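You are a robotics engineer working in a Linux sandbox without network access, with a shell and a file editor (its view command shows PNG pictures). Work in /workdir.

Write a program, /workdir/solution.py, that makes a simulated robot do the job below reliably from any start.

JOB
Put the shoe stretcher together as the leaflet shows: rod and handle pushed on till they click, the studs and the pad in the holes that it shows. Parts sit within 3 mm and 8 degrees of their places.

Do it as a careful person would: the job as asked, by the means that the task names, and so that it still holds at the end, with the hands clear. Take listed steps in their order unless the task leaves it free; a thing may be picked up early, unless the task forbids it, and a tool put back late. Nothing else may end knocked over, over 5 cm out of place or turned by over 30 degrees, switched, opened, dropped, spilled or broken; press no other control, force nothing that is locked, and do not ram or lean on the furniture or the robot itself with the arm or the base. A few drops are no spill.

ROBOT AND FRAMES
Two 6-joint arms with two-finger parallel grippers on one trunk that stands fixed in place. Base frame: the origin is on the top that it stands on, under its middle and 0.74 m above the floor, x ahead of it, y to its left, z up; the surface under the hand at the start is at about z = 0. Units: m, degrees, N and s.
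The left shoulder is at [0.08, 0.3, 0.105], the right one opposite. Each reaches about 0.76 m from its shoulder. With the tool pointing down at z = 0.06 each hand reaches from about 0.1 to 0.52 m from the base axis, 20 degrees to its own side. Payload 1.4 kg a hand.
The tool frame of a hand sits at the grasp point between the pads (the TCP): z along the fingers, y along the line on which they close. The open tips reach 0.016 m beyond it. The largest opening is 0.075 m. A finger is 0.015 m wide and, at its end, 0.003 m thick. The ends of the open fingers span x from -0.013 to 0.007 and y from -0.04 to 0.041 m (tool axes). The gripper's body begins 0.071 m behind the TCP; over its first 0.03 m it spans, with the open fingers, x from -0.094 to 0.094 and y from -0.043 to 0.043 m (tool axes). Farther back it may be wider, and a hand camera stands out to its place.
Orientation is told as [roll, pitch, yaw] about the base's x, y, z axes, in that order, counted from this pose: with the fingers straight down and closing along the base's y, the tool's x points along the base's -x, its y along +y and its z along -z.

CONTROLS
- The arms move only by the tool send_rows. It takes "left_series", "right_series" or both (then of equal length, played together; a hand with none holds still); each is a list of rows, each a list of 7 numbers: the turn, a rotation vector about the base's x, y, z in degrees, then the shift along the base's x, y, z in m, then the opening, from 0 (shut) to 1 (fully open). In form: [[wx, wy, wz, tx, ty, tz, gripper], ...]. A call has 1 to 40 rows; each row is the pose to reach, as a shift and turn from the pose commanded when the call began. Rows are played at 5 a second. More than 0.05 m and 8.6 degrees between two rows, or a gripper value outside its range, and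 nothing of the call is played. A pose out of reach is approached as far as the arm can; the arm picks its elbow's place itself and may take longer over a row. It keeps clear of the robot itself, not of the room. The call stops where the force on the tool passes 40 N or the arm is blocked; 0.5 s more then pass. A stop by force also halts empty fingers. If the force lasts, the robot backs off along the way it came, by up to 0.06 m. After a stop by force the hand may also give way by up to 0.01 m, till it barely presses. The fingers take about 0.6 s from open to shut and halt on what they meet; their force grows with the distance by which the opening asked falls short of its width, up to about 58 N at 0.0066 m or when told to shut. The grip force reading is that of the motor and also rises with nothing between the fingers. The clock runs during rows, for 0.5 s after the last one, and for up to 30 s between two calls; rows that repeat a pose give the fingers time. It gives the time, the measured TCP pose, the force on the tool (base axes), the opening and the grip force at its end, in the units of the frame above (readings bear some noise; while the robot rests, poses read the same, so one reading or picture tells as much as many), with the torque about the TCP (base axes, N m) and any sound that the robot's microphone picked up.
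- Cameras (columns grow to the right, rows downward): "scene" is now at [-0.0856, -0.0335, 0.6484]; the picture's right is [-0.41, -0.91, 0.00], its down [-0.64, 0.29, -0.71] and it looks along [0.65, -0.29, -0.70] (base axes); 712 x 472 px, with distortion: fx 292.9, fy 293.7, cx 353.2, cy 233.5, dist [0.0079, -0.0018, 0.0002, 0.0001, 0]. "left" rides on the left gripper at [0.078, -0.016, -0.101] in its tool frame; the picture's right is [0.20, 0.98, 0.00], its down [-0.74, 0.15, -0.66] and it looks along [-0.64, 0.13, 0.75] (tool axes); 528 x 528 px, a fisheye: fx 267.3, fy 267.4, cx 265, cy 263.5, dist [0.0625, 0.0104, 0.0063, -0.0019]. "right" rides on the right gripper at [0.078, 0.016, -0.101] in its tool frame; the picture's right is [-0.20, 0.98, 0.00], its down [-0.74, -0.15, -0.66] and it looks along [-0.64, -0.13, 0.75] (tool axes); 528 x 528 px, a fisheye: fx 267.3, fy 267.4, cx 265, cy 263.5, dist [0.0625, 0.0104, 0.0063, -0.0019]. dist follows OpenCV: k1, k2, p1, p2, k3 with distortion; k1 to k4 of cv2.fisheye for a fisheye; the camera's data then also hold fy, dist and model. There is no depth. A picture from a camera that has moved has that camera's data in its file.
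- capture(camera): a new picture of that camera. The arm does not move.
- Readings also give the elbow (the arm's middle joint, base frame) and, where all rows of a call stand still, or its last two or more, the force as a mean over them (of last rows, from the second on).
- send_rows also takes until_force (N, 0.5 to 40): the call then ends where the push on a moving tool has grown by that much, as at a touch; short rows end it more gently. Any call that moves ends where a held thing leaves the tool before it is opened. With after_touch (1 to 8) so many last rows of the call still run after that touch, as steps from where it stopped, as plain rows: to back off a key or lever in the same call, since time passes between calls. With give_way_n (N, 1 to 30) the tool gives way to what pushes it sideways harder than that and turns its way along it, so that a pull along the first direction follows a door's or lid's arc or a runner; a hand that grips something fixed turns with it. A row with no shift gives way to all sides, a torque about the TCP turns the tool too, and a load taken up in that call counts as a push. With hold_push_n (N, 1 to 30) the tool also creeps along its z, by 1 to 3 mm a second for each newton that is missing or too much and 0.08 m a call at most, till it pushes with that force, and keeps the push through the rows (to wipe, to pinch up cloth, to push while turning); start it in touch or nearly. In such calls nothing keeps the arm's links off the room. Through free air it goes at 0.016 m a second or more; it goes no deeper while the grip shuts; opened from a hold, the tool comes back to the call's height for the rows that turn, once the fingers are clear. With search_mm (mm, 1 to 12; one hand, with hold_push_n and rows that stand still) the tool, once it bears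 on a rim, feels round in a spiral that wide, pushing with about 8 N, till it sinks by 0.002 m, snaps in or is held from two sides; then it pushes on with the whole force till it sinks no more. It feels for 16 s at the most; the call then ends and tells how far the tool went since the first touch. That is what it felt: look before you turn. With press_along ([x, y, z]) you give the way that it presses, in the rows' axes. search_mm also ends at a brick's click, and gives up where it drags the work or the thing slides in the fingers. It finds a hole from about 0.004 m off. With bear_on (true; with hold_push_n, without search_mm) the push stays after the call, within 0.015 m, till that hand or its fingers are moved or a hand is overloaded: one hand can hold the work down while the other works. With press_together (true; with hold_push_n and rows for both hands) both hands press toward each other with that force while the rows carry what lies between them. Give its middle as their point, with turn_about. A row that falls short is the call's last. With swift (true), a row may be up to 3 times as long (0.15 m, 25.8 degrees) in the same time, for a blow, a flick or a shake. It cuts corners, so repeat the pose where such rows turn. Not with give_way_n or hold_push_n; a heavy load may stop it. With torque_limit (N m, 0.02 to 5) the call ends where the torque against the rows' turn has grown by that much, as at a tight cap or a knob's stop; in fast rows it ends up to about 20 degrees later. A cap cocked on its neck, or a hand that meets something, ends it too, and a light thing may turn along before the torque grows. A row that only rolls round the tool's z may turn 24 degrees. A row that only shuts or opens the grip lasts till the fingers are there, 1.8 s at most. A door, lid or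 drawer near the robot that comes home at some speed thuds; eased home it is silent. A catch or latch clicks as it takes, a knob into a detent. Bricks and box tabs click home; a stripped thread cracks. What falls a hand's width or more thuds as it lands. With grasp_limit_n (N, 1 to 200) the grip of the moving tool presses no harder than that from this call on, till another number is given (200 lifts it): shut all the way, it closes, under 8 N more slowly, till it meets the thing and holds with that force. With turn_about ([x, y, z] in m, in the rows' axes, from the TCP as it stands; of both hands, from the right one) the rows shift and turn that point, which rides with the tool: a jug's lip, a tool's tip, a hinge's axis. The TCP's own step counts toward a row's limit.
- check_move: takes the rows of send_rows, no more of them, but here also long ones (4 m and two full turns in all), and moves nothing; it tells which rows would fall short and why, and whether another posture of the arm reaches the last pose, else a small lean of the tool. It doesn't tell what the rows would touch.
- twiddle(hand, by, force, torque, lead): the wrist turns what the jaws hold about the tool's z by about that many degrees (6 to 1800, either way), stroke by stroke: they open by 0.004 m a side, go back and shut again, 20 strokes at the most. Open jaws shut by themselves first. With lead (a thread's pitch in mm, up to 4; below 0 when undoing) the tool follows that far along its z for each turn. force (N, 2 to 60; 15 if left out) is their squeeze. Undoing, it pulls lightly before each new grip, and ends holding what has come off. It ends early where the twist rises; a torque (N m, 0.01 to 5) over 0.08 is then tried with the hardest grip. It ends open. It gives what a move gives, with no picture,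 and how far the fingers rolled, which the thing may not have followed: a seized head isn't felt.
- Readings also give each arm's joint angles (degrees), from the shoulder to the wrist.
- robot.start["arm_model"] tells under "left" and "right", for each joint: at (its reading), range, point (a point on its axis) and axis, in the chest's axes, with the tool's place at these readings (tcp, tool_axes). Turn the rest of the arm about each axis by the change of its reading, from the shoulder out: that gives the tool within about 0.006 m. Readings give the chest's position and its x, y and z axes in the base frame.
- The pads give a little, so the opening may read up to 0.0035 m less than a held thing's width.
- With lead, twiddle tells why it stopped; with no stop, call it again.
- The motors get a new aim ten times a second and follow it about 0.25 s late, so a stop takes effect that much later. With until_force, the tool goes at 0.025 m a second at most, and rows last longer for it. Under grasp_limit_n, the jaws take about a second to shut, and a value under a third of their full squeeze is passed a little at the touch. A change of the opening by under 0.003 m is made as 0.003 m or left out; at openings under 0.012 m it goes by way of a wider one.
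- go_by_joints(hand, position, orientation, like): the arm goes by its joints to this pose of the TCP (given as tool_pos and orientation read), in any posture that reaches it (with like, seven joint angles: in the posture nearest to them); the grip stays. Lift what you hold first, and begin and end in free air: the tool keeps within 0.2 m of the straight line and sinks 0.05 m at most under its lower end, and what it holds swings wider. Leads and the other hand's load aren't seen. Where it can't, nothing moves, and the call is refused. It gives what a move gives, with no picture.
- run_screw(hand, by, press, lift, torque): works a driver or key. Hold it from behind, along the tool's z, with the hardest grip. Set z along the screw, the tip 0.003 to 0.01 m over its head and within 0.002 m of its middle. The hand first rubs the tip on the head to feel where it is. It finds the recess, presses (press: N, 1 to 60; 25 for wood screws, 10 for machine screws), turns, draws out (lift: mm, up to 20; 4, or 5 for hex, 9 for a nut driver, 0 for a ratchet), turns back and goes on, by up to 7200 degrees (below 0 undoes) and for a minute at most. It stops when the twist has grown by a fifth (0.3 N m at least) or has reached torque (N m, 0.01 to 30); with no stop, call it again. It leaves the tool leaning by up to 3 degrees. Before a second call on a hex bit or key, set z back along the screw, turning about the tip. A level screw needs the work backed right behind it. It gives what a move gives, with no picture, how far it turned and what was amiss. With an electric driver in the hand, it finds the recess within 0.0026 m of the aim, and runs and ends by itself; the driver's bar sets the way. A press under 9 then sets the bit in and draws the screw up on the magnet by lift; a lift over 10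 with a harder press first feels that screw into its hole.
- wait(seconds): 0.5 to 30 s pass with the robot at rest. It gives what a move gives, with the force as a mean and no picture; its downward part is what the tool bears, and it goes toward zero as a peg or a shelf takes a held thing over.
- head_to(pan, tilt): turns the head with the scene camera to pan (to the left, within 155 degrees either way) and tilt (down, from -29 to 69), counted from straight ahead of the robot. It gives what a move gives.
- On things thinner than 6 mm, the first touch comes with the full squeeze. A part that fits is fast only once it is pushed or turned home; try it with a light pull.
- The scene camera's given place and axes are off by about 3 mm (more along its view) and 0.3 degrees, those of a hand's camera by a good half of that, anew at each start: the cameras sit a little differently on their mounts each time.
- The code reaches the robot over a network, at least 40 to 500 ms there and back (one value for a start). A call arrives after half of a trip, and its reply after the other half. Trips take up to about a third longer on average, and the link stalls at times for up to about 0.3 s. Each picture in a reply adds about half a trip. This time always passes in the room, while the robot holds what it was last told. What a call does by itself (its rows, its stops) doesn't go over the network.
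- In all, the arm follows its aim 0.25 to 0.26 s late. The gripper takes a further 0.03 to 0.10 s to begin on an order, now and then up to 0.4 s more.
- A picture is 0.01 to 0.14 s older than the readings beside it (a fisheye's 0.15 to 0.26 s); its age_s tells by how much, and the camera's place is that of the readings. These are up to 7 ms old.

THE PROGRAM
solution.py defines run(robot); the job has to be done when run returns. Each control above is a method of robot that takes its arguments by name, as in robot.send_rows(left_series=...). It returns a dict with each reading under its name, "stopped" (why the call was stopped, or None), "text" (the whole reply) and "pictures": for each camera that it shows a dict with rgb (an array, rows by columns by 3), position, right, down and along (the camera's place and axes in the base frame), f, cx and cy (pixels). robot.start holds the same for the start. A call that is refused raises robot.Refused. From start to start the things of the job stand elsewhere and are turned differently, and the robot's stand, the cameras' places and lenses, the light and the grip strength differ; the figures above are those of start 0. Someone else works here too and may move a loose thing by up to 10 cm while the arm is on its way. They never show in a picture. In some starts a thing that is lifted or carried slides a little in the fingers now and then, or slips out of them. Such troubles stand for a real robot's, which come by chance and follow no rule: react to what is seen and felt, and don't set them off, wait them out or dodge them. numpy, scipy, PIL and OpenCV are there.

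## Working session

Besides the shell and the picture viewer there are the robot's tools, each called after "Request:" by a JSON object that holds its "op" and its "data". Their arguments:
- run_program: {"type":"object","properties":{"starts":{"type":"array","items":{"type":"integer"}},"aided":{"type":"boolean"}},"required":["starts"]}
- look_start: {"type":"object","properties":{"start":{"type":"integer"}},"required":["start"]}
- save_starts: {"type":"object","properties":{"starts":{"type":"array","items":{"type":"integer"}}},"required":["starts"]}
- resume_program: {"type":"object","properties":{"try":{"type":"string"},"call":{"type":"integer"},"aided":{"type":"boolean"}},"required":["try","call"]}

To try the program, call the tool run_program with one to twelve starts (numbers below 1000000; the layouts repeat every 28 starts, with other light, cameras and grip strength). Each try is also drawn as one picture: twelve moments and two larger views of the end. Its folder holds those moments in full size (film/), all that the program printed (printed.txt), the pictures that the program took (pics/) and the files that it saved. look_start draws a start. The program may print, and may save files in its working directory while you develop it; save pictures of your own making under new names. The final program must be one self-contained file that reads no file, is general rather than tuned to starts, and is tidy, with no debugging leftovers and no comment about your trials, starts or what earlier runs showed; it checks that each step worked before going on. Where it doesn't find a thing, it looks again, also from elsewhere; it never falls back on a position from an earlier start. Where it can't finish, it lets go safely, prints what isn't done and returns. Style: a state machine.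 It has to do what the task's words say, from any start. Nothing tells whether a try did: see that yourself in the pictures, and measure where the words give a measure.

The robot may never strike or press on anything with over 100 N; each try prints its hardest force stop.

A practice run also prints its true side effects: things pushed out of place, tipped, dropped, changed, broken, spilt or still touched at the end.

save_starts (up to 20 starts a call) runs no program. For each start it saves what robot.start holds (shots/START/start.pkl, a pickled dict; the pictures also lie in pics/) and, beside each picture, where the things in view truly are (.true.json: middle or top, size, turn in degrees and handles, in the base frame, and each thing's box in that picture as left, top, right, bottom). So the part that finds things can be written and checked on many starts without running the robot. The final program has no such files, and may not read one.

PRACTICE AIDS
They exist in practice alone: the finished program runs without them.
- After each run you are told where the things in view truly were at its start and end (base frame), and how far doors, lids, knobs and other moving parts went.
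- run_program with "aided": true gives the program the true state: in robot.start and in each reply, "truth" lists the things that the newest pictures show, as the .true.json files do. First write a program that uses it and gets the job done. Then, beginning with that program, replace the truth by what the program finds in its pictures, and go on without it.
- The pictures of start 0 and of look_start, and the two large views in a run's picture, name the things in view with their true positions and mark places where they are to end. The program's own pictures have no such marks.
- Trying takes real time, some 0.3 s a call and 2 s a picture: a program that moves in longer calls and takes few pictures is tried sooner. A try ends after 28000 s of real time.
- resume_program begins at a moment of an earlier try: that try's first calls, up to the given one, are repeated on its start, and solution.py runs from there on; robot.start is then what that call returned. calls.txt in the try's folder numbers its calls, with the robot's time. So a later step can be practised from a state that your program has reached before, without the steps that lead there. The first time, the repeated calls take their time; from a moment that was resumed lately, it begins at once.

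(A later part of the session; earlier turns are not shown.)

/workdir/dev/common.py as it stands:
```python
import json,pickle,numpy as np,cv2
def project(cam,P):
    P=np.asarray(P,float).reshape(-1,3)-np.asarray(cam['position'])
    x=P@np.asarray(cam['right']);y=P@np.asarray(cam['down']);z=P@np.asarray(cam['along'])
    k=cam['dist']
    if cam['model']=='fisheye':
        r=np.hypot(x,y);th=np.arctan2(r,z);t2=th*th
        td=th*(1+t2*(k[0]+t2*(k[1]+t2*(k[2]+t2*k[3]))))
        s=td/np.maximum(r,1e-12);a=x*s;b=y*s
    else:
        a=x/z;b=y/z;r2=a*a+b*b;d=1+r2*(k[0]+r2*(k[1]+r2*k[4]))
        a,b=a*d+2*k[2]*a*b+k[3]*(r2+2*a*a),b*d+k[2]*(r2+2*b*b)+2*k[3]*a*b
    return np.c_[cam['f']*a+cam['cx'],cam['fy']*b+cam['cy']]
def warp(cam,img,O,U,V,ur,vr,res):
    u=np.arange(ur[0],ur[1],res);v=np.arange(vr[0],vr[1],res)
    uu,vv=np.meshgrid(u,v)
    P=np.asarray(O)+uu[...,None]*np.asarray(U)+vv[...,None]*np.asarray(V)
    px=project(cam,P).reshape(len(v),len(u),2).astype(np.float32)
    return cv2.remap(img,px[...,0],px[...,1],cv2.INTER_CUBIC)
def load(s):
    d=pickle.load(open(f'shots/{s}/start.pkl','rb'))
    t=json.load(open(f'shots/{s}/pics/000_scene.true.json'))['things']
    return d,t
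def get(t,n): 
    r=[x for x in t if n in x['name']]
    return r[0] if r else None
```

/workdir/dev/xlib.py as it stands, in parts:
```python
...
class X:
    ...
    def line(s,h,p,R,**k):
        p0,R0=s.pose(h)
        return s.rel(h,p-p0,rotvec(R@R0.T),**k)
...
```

Request:
{"op": "run_program", "data": {"starts": [2], "aided": true}}

```text
start 2: the program ran to its end; ended at 42 s after 44 calls; force stops 0; side effects: none; picture: runs/004_start2/film.png
truly, at the start (base frame, m): stretcher toe block middle [0.277, -0.087, 0.031], turned 125.0 degrees; length spacer middle [0.367, -0.385, 0.035], turned -47.0 degrees; stretcher heel block middle [0.604, -0.36, 0.032], turned 131.0 degrees; bunion stud middle [0.081, -0.112, 0.032], turned -47.0 degrees; bunion stud middle [0.114, -0.147, 0.032], turned -47.0 degrees; bunion stud middle [0.147, -0.182, 0.032], turned -47.0 degrees; instep pad middle [0.142, -0.089, 0.032], turned -47.0 degrees; stretcher rod middle [0.265, -0.276, 0.033], turned -137.0 degrees; stretcher handle middle [0.456, -0.444, 0.034], turned 127.0 degrees; shoe stretcher project board middle [0.347, -0.219, 0.005], turned -47.0 degrees; parts rack middle [0.281, -0.28, 0.021], turned -47.0 degrees; shoe stretcher leaflet middle [0.571, -0.018, 0.133], turned -45.0 degrees
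truly, at the end (base frame, m): stretcher toe block middle [0.277, -0.087, 0.031], turned 126.0 degrees; length spacer middle [0.367, -0.385, 0.035], turned -47.0 degrees; stretcher heel block middle [0.606, -0.359, 0.032], turned 130.0 degrees; bunion stud middle [0.081, -0.112, 0.032], turned -47.0 degrees; bunion stud middle [0.114, -0.147, 0.032], turned -47.0 degrees; bunion stud middle [0.147, -0.182, 0.032], turned -47.0 degrees; instep pad middle [0.142, -0.089, 0.032], turned -47.0 degrees; stretcher rod middle [0.265, -0.276, 0.033], turned -137.0 degrees; shoe stretcher project board middle [0.347, -0.219, 0.005], turned -47.0 degrees; shoe stretcher leaflet middle [0.571, -0.018, 0.133], turned -45.0 degrees; parts rack middle [0.281, -0.28, 0.021], turned -47.0 degrees
1 t 20.9 r [0.2676, -0.2758, 0.0781] [0.4, 0.6, 42.8] F [2.7, 1.1, 0.7] M [0.01, 0.03, -0.02] o 0.075 0.1 stop None
   err [0.004  0.0004 0.0031] [-0.1  0.7 -0.2] [12.7, -4.0, 0.0, 119.3, 65.4, 90.0, -30.1] [ 12.7  -4.  119.3  65.4  -0.  -30.1]
rod2 t 24.0 r [0.2626, -0.2781, 0.0729] [-0.6, 0.0, -46.5] F [-0.4, -0.5, -0.4] M [0.0, -0.02, 0.01] o 0.075 0.2 stop None
   err [-0.001  -0.0019 -0.0021] [-0.4  0.4  0.5] [-2.1, -7.0, 0.0, 123.0, 64.3, 90.4, 44.4] [ -2.2  -6.9 123.   64.3   0.4  44.3]
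sp1 t 25.5 r [0.3638, -0.3866, 0.0753] [0.2, -0.8, -47.8] F [-2.9, 2.0, -0.6] M [-0.04, -0.04, -0.04] o 0.075 0.1 stop None
   err [-0.0021 -0.0007  0.0003] [-0.5 -0.7 -0.8] [-19.5, 18.0, 0.0, 94.8, 66.4, 90.2, 28.3] [-19.6  18.   94.9  66.3   0.2  28.2]
sp2 t 28.6 r [0.3681, -0.3863, 0.0728] [0.4, 0.6, 42.7] F [1.9, -0.9, -0.1] M [0.01, -0.02, 0.0] o 0.075 0.0 stop None
   err [ 0.0022 -0.0004 -0.0022] [-0.1  0.7 -0.3] [-9.3, 17.6, 0.0, 96.2, 66.9, 90.3, -52.0] [ -9.3  17.5  96.3  66.9   0.2 -52. ]
ha1 t 29.8 r [0.4546, -0.4447, 0.0801] [-1.0, -0.3, 43.4] F [-5.7, 1.4, -0.4] M [-0.02, -0.05, 0.0] o 0.075 0.0 stop None
   err [-0.0005  0.0002  0.0051] [-0.5 -0.9  0.4] [-14.9, 38.8, 0.0, 62.8, 77.4, 90.3, -58.3] [-14.9  38.8  62.7  77.5   0.3 -58.3]
ha2 t 32.9 r [0.4546, -0.4422, 0.0669] [0.4, -13.9, -46.1] F [5.4, -1.5, 0.3] M [0.02, 0.01, 0.05] o 0.075 0.0 stop None
   err [-0.0005  0.0027 -0.0081] [1.1 0.5 1. ] [-20.1, 30.5, 0.0, 78.2, 58.6, 95.7, 25.4] [-20.1  30.5  78.2  58.6   5.7  25.3]
he0 t 34.4 r [0.4831, -0.3673, 0.1214] [0.1, -25.2, -18.2] F [3.0, -0.5, -1.2] M [0.0, -0.02, -0.06] o 0.075 0.0 stop None
   err [-0.0003 -0.002   0.0014] [ 0.  -0.2 -1.2] [-8.4, 21.0, 0.0, 81.4, 52.8, 94.1, 8.9] [-8.4 21.  81.4 52.8  4.1  8.9]
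he1 t 35.9 r [0.6036, -0.3605, 0.0909] [0.5, -31.3, -16.7] F [-7.1, 1.0, -2.0] M [-0.03, -0.03, 0.05] o 0.075 0.1 stop None
   err [-0.0004 -0.0005  0.0089] [ 0.  -1.4  0.6] [-5.5, 46.2, 0.0, 50.3, 52.6, 95.3, 9.6] [-5.5 46.2 50.4 52.5  5.3  9.6]
he2 t 38.1 r [0.6046, -0.3587, 0.0699] [25.0, -14.1, -79.3] F [7.0, -1.1, 1.1] M [-0.04, 0.07, -0.02] o 0.075 0.0 stop None
   err [ 0.0006  0.0013 -0.0121] [0.1 1.6 0.7] [-9.2, 41.7, 0.0, 64.3, 45.7, 93.7, 66.0] [-9.2 41.8 64.3 45.7  3.6 66. ]
he3 t 41.8 r [0.6042, -0.3613, 0.0932] [-25.9, -15.6, 45.8] F [-1.4, -0.2, 0.0] M [0.03, -0.02, 0.01] o 0.075 0.0 stop None
   err [ 0.0002 -0.0013  0.0112] [ 1.3 -0.3 -0.5] [-1.1, 44.9, 0.0, 53.8, 52.0, 96.9, -45.1] [ -1.1  44.9  53.9  52.    7.  -45.1]
```

```bash
cd /workdir; ls runs/004_start2 runs/004_start2/*/ | tr '\n' ' '; head -c 5000 runs/004_start2/printed.txt; head -5 runs/004_start2/calls.txt | cut -c1-300
```

```text
runs/004_start2: calls.txt film film.png ha1.pkl ha2.pkl he0.pkl he1.pkl he2.pkl he3.pkl leaf1.pkl leaf2.pkl leaf4.pkl mid.pkl pad1.pkl pics printed.txt rod1.pkl rod2.pkl solution.py sp1.pkl sp2.pkl stud1.pkl stud2.pkl toe1.pkl toe3.pkl toe4.pkl toe5.pkl  runs/004_start2/film/: 00_0s.png 01_5s.png 02_5s.png 03_11s.png 04_17s.png 05_24s.png 06_24s.png 07_30s.png 08_36s.png 09_42s.png 10_42s.png 11_42s.png  runs/004_start2/pics/: 000_left.json 000_left.png 000_right.json 000_right.png 000_scene.json 000_scene.png 002_right.json 002_right.png 004_right.json 004_right.png 006_right.json 006_right.png 009_right.json 009_right.png 011_right.json 011_right.png 013_right.json 013_right.png 016_right.json 016_right.png 018_right.json 018_right.png 020_right.json 020_right.png 022_right.json 022_right.png 025_right.json 025_right.png 027_right.json 027_right.png 029_right.json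 029_right.png 032_right.json 032_right.png 034_right.json 034_right.png 036_right.json 036_right.png 039_right.json 039_right.png 041_right.json 041_right.png 043_right.json 043_right.png 046_right.json 046_right.png 048_right.json 048_right.png 051_right.json 051_right.png <class 'list'> [{'name': 'stretcher toe block', 'centre': [0.277, -0.087, 0.031], 'size': [0.044, 0.078, 0.152], 'yaw': 125.0, 'tilt': 90, 'foot_top_z': [0.009, 0.053]}, {'name': 'length spacer', 'centre': [0.367, -0.385, 0.035], 'size': [0.04, 0.024, 0.024], 'yaw': -47.0, 'tilt': 5, 'foot_top_z': [0.022, 0.048]},
[ 0.37799042 26.22386359 73.52779428 81.74501198 -0.50988369  0.37787585] [0.4, 26.3, 0.0, 73.5, 81.8, 89.5, 0.4]
0.6318690776824951 clock: 0.8
left_tool_pos: [0.3983, 0.2955, 0.1151]
left_orientation: [-0.4, 0.6, 0.0]
left_ft_force: [-0.2, -0.4, -0.3]
left_moment: [-0.01, -0.01, 0.03]
left_opening: 0.075
left_grasp_force: 0.1
left_joint angles: [0.5, 25.3, 0.0, 75.9, 79.4, 89.6, 0.5]
left_elbow: [0.1931, 0.299, 0.3439]
right_tool_pos: [0.3971, -0.296, 0.1408]
right_orientation: [0.5, 1.3, 0.0]
right_ft_force: [-5.2, 0.6, -2.3]
right_moment: [-0.03, -0.03, -0.01]
right_opening: 0.075
right_grasp_force: 0.0
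right_joint angles: [0.4, 26.4, 0.0, 68.6, 86.3, 89.5, 0.4]
right_elbow: [0.1969, -0.299, 0.342]
right joints allow a turn about the tool's z of: [120.0, -120.0]
chest position: [-0.0, -0.0, 0.105]
chest axes: [[1.0, 0.0, 0.0], [0.0, 1.0, 0.0], [0.0, 0.0, 1.0]]
head pan, tilt: [-14.7, 57.9] ['stopped', 'text', 'clock', 'left_tool_pos', 'left_orientation', 'left_ft_force', 'left_moment', 'left_opening', 'left_grasp_force', 'left_joint angles', 'left_elbow', 'right_tool_pos', 'right_orientation', 'right_ft_force', 'right_moment', 'right_opening', 'right_grasp_force', 'right_joint angles', 'right_elbow', "right joints allow a turn about the tool's z of", 'chest position', 'chest axes', 'head pan, tilt', 'truth', 'pictures'] []
0.9148006439208984 taken ['stopped', 'text', 'taken', 'truth', 'pictures']
leaf1 t 2.7 r [0.5321, -0.2133, 0.1025] [-0.5, -14.9, 42.8] F [-7.2, -1.9, -1.7] M [0.0, -0.04, -0.05] o 0.075 0.1 stop None
   err [ 0.0009 -0.002   0.0025] [-0.4 -0.3 -0.3] [10.5, 49.1, 0.0, 38.9, 79.0, 82.5, -31.4] [ 10.5  49.2  38.6  79.2  -7.5 -31.3]
leaf2 t 4.1 r [0.4625, -0.1075, 0.1206] [0.9, -13.9, 43.3] F [6.2, 2.1, 2.8] M [0.01, 0.08, 0.02] o 0.075 0.1 stop None
   err [-0.0015  0.0024 -0.0094] [-0.1  1.4  0.5] [25.3, 39.2, 0.0, 52.0, 75.8, 84.9, -17.5] [ 25.4  39.2  52.   75.9  -5.1 -17.5]
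UNREACH [ 0.56048347 -0.18400274  0.16      ] [-3.18055468e-15 -1.50000000e+01  4.30000000e+01] None
leaf4 t 5.4 r [0.3976, -0.0369, 0.1315] [-0.2, -15.2, 43.1] F [4.9, 2.3, 1.9] M [0.04, 0.04, 0.01] o 0.075 0.1 stop None
   err [ 0.0018 -0.0002  0.0015] [-0.  -0.3  0. ] [38.0, 31.9, 0.0, 61.4, 71.5, 88.8, -4.9] [38.  31.9 61.4 71.5 -1.1 -4.9]
toe1 t 6.9 r [0.2823, -0.0902, 0.0944] [0.0, -0.5, 43.1] F [3.4, 3.0, 1.0] M [0.02, 0.02, 0.03] o 0.075 0.1 stop None
   err [ 0.0015 -0.0009  0.0044] [ 0.3 -0.4  0.1] [43.3, 16.8, 0.0, 92.1, 70.6, 90.0, 0.2] [43.3 16.8 92.1 70.6  0.   0.2]
UNREACH [ 0.28077438 -0.08933055  0.09      ] [-3.18055468e-15  2.00000000e+01  4.30000000e+01] [43.49801283 36.48790007 71.02085392 92.49055041 -0.17032853  0.46798036]
toe3 t 9.3 r [0.3203, -0.1315, 0.0889] [0.2, -0.2, 112.6] F [2.0, 1.9, 1.2] M [-0.04, 0.01, -0.08] o 0.075 0.1 stop None
   err [-0.0014  0.0017 -0.0011] [ 0.1  0.3 -0.4] [40.5, 11.3, 0.0, 100.4, 68.5, 89.8, -72.1] [ 40.5  11.3 100.4  68.5  -0.3 -72.1]
toe4 t 10.8 r [0.3331, -0.1489, 0.052] [-0.3, -14.8, 122.8] F [0.1, 0.2, 0.2] M [-0.04, -0.02, 0.0] o 0.075 0.0 stop None
   err [-0.0022 -0.0011  0.002 ] [-0.  -0.4 -0.3] [29.0, 10.7, 0.0, 108.4, 61.7, 75.2, -93.9] [ 29.   10.7 108.4  61.7 -14.8 -93.9]
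toe5 t 12.7 r [0.3367, -0.1483, 0.1205] [0.0, -0.7, 83.4] F [-3.8, -2.8, -2.0] M [0.02, 0.0, 0.0] o 0.075 0.0 stop None
   err [ 0.0014 -0.0005  0.0005] [ 0.7 -0.1  0.4] [34.5, 15.1, 0.0, 88.4, 76.0, 89.5, -48.9] [ 34.5  15.1  88.3  76.1  -0.5 -48.9]
pad1 t 14.6 r [0.1429, -0.0875, 0.0788] [0.2, 1.0, 63.2] F [0.9, 0.6, 0.1] M [0.02, 0.04, 0.03] o 0.075 0.0 stop None
   err [ 0.0001  0.0006 -0.0012] [-0.8  0.6  0.2] [67.7, 2.0, 0.0, 113.4, 65.6, 89.8, 4.4] [ 67.6   1.9 113.4  65.7  -0.3   4.4]
stud1 t 15.7 r [0.1156, -0.1434, 0.0796] [0.1, -0.8, 62.8] F [0.8, 1.2, 1.0] M [0.0, 0.04, 0.04] o 0.075 0.0 stop None
   err [ 0.0009  0.0024 -0.0004] [ 0.8 -0.3 -0.2] [68.8, -13.7, 0.0, 126.8, 66.1, 90.0, 6.0] [ 68.8 -13.7 126.8  66.1  -0.    6. ]
stud2 t 17.4 r [0.1288, -0.1344, 0.0715] [-0.5, -19.6, 92.9] F [-0.2, 1.7, 2.0] M [-0.08, 0.02, -0.05] o 0.075 0.0 stop None
   err [-0.0005 -0.0022  0.0015] [-0.4 -0.5 -0.3] [65.8, -28.9, 0.0, 137.9, 53.3, 81.7, -25.7] [ 65.8 -29.  137.9  53.3  -8.4 -25.7]
mid t 19.4 r [0.3102, -0.181, 0.1282] [0.2, -0.6, 43.3] F [-2.9, -2.7, -2.0] M [0.04, -0.06, 0.05] o 0.075 0.1 stop None
   err [-0.0027  0.0014 -0.0018] [ 0.6 -0.3  0.3] [27.7, 9.8, 0.0, 93.2, 76.5, 89.7, -15.7] [ 27.7   9.8  93.1  76.6  -0.4 -15.6]
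rod1 t 20.9 r [0.2676, -0.2758, 0.0781] [0.4, 0.6, 42.8] F [2.7, 1.1, 0.7] M [0.01, 0.03, -0.02] o 0.075 0.1 stop None
   err [0.004  0.0004 0.0031] [-0.1  0.7 -0.2] [12.7, -4.0, 0.0, 119.3, 65.4, 90.0, -30.1] [ 12.7  -4.  119.3  65.1 0.8 s send_rows
2 0.8 s capture
3 2.7 s send_rows
4 2.7 s capture
5 4.1 s send_rows
```

```bash
cd /workdir; cat >> dev/common.py <<'E'
def pk(f): return pickle.load(open(f,'rb'))
def bgr(c): return np.ascontiguousarray(c['rgb'][...,::-1])
def mont(ims,n,f='v/a.png'):
    h=max(i.shape[0] for i in ims);w=max(i.shape[1] for i in ims)
    ims=[cv2.copyMakeBorder(i if i.ndim==3 else cv2.cvtColor(i,cv2.COLOR_GRAY2BGR),0,h-i.shape[0],0,w-i.shape[1],cv2.BORDER_CONSTANT) for i in ims]
    while len(ims)%n: ims.append(np.zeros_like(ims[0]))
    cv2.imwrite(f,np.vstack([np.hstack(ims[i:i+n]) for i in range(0,len(ims),n)]))
def lab(im,t):
    im=np.ascontiguousarray(im);cv2.putText(im,str(t),(3,15),0,.5,(0,255,255),1);return im
def crop(im,x0,y0,x1,y1,k=3):
    return cv2.resize(im[y0:y1,x0:x1],None,fx=k,fy=k,interpolation=cv2.INTER_CUBIC)
E
python3 -c "
import sys;sys.path.insert(0,'dev')
from common import *
D='runs/004_start2/'
mont([lab(bgr(pk(D+n+'.pkl'))[::-1,::-1],n) for n in 'leaf1 leaf2 leaf4 toe1 toe3 toe4 toe5 pad1 stud2'.split()],3)
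mont([lab(bgr(pk(D+n+'.pkl'))[::-1,::-1],n) for n in 'rod1 rod2 sp1 sp2 ha1 ha2 he0 he1 he3'.split()],3,'v/b.png')
"
```

```text
(no output)
```

View /workdir/v/a.png

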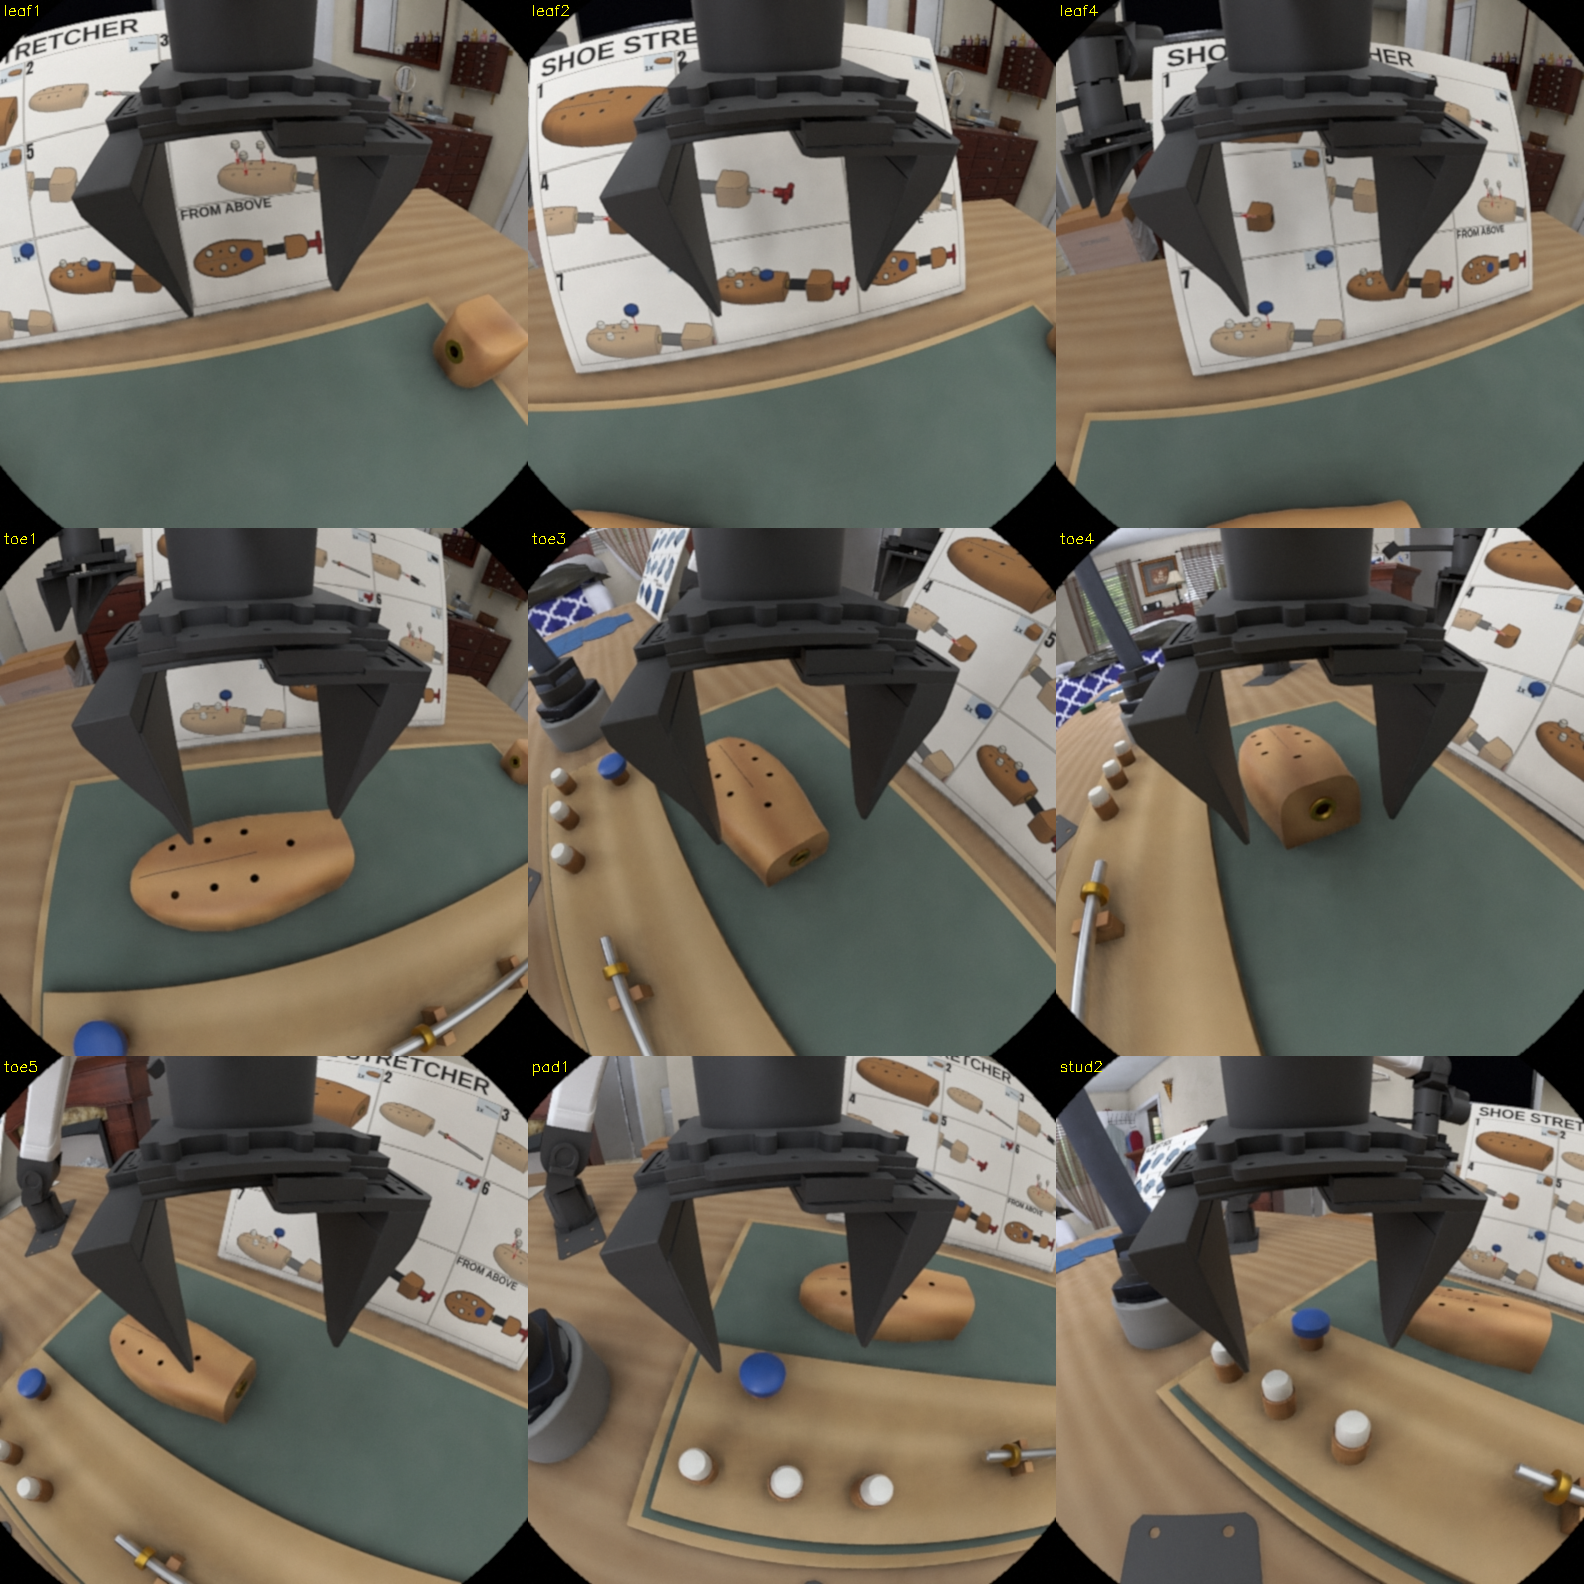

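View /workdir/v/b.png

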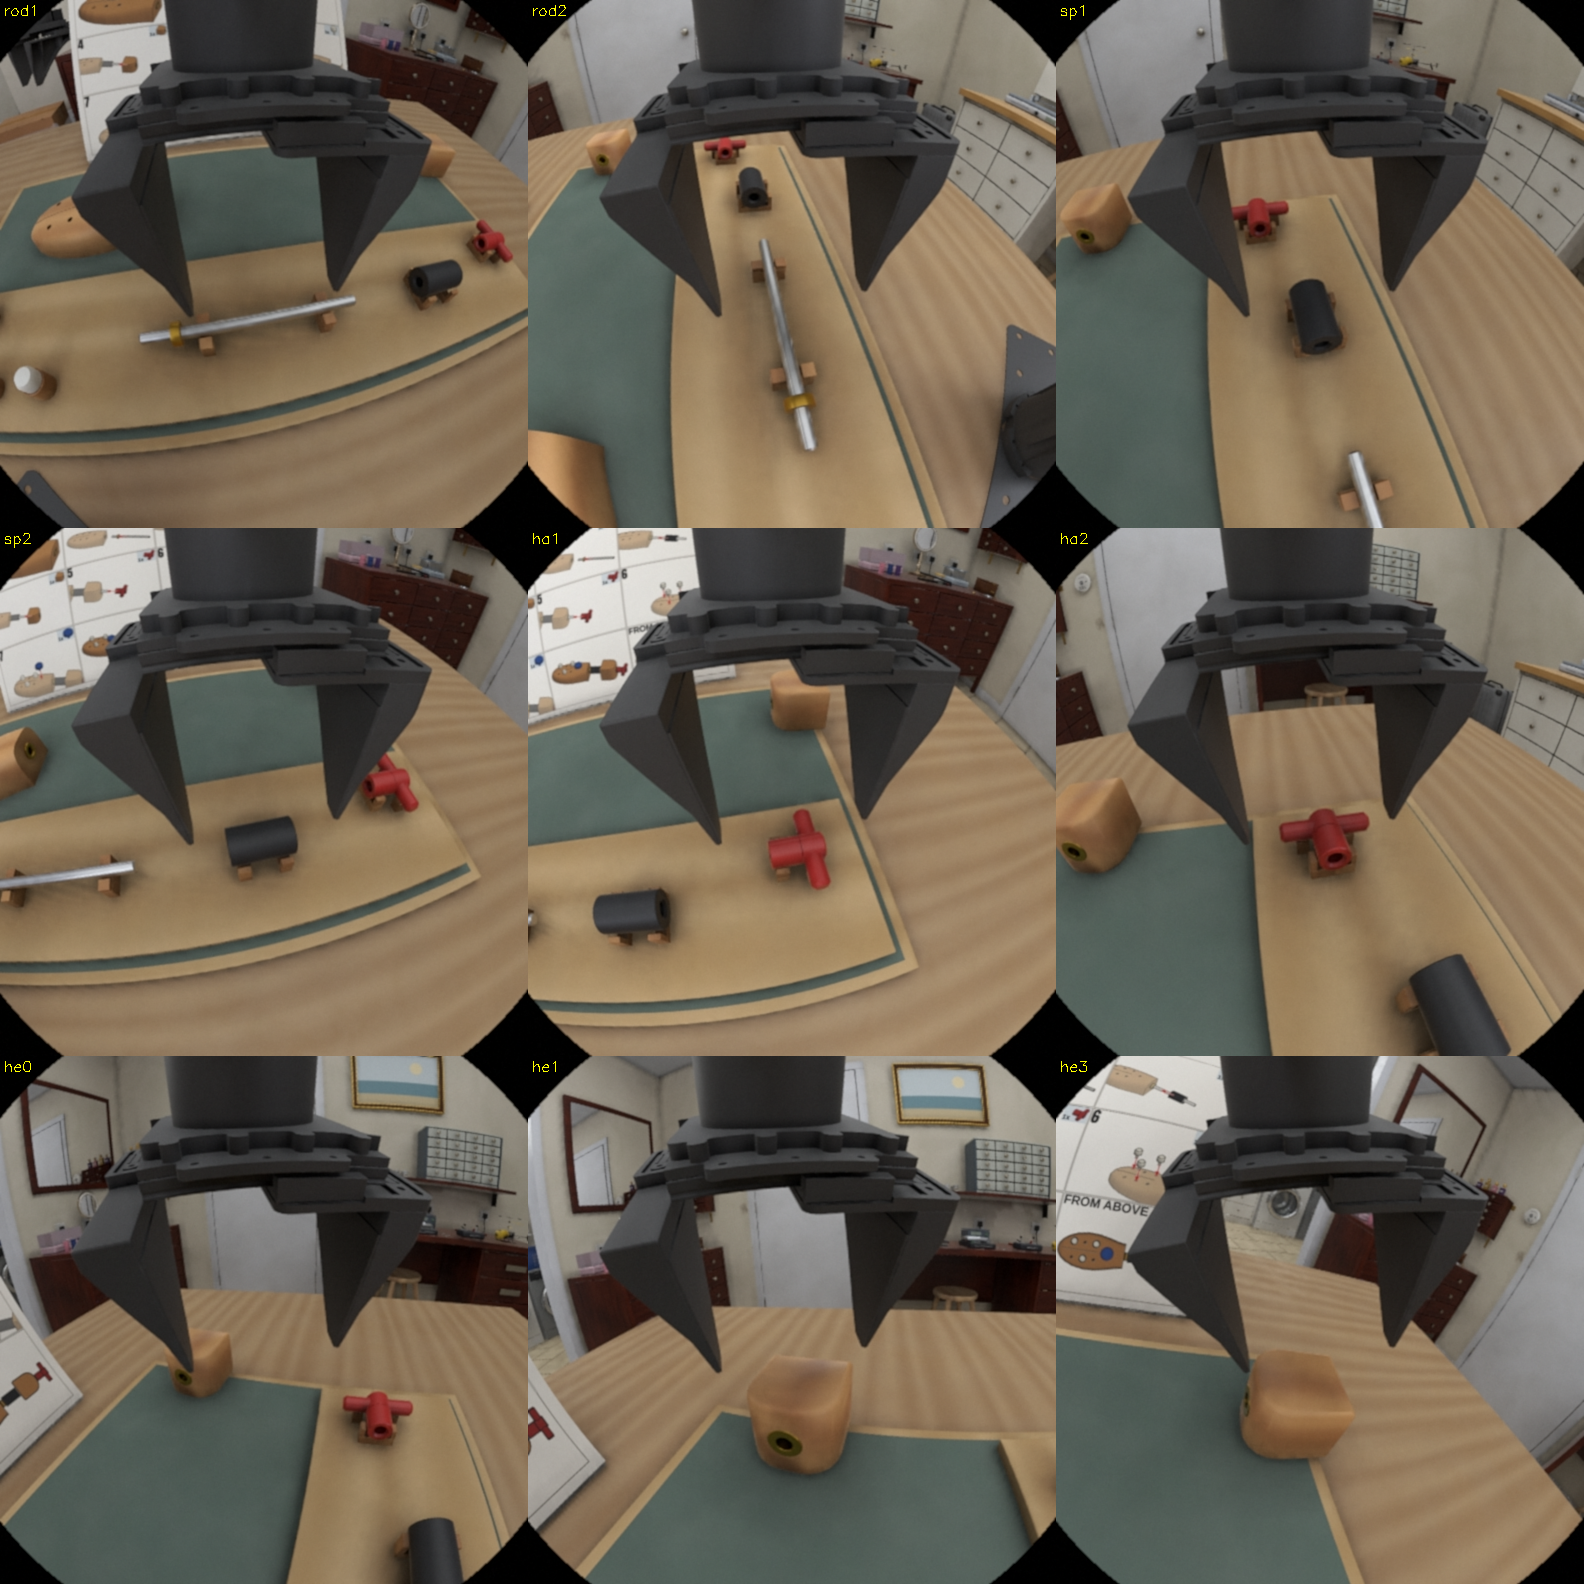

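```bash
cd /workdir; python3 -c "
import sys;sys.path.insert(0,'dev')
from common import *
D='runs/004_start2/'
g=lambda n:np.ascontiguousarray(bgr(pk(D+n+'.pkl'))[::-1,::-1])
mont([crop(g('leaf1'),170,130,340,300,4),crop(g('leaf1'),0,170,170,340,4),crop(g('leaf2'),150,150,320,320,4),crop(g('he1'),200,280,370,450,4),crop(g('he3'),150,260,320,430,4),crop(g('leaf1'),358,250,528,420,4)],3)
"
```

```text
(no output)
```

View /workdir/v/a.png

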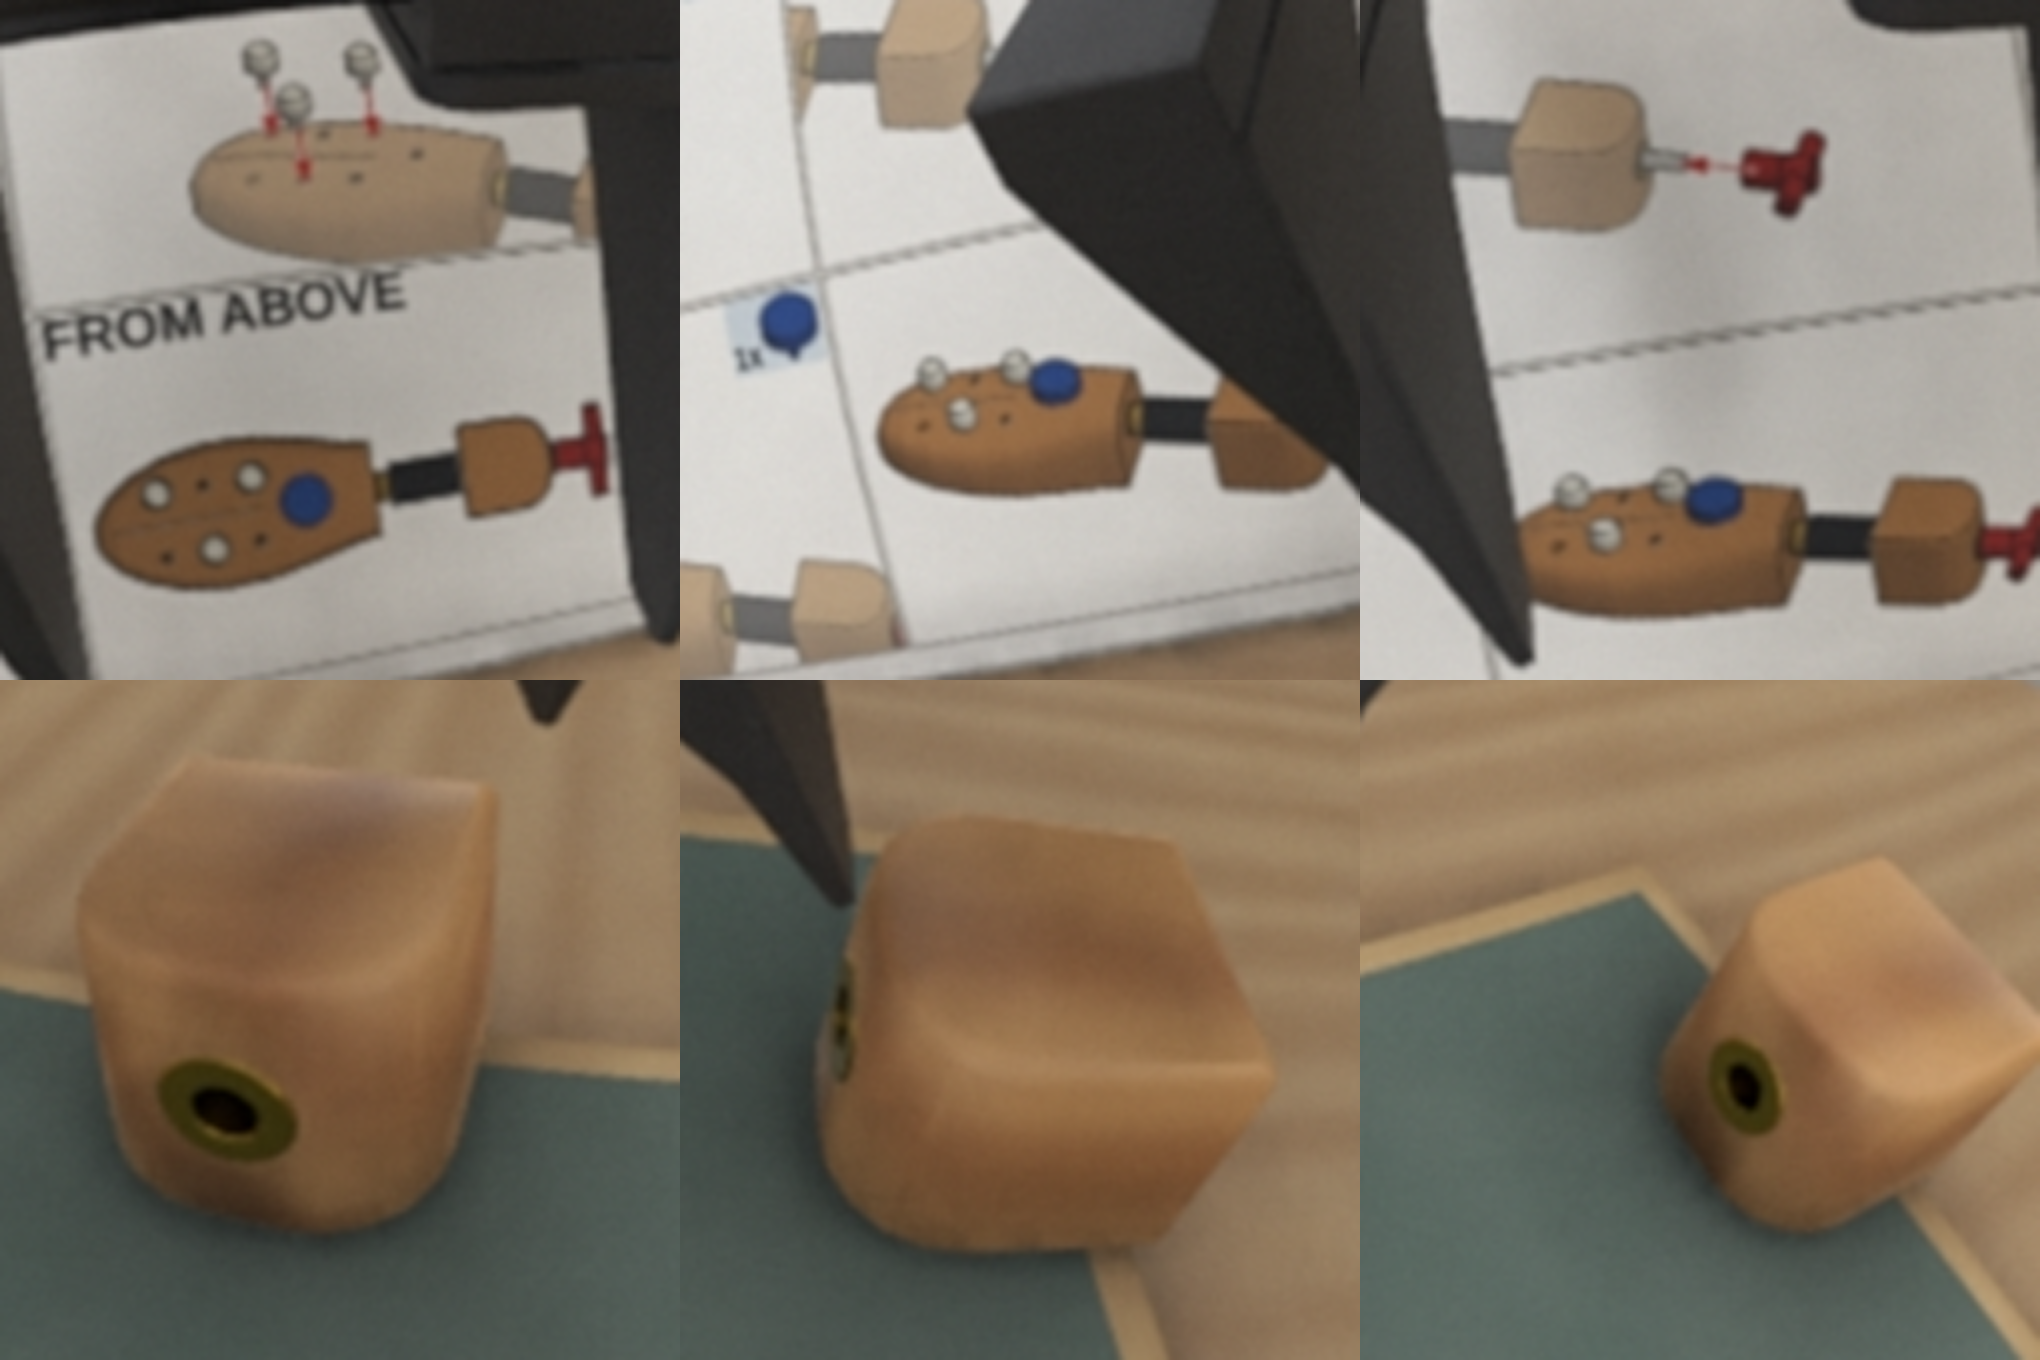

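```bash
cd /workdir; cat > dev/t5.py <<'E'
import sys;sys.path.insert(0,'dev')
from common import *
acc=[]
for s in (4,12,14,20,25,27,7):
    d,t=load(s);b=get(t,'board');cam=d['pictures']['scene']
    a=np.radians(b['yaw']);X=np.array([np.cos(a),np.sin(a),0]);Y=np.array([-np.sin(a),np.cos(a),0])
    acc.append(warp(cam,bgr(cam),[*b['centre'][:2],.009],X,-Y,(-.35,.35),(-.2,.2),.001))
for im in acc:
    for u in range(50,700,100): cv2.line(im,(u,0),(u,8),(0,0,255))
    for v in range(0,400,100): cv2.line(im,(0,v),(8,v),(0,0,255))
mont(acc[:4],2)
E
python3 dev/t5.py
```

```text
(no output)
```

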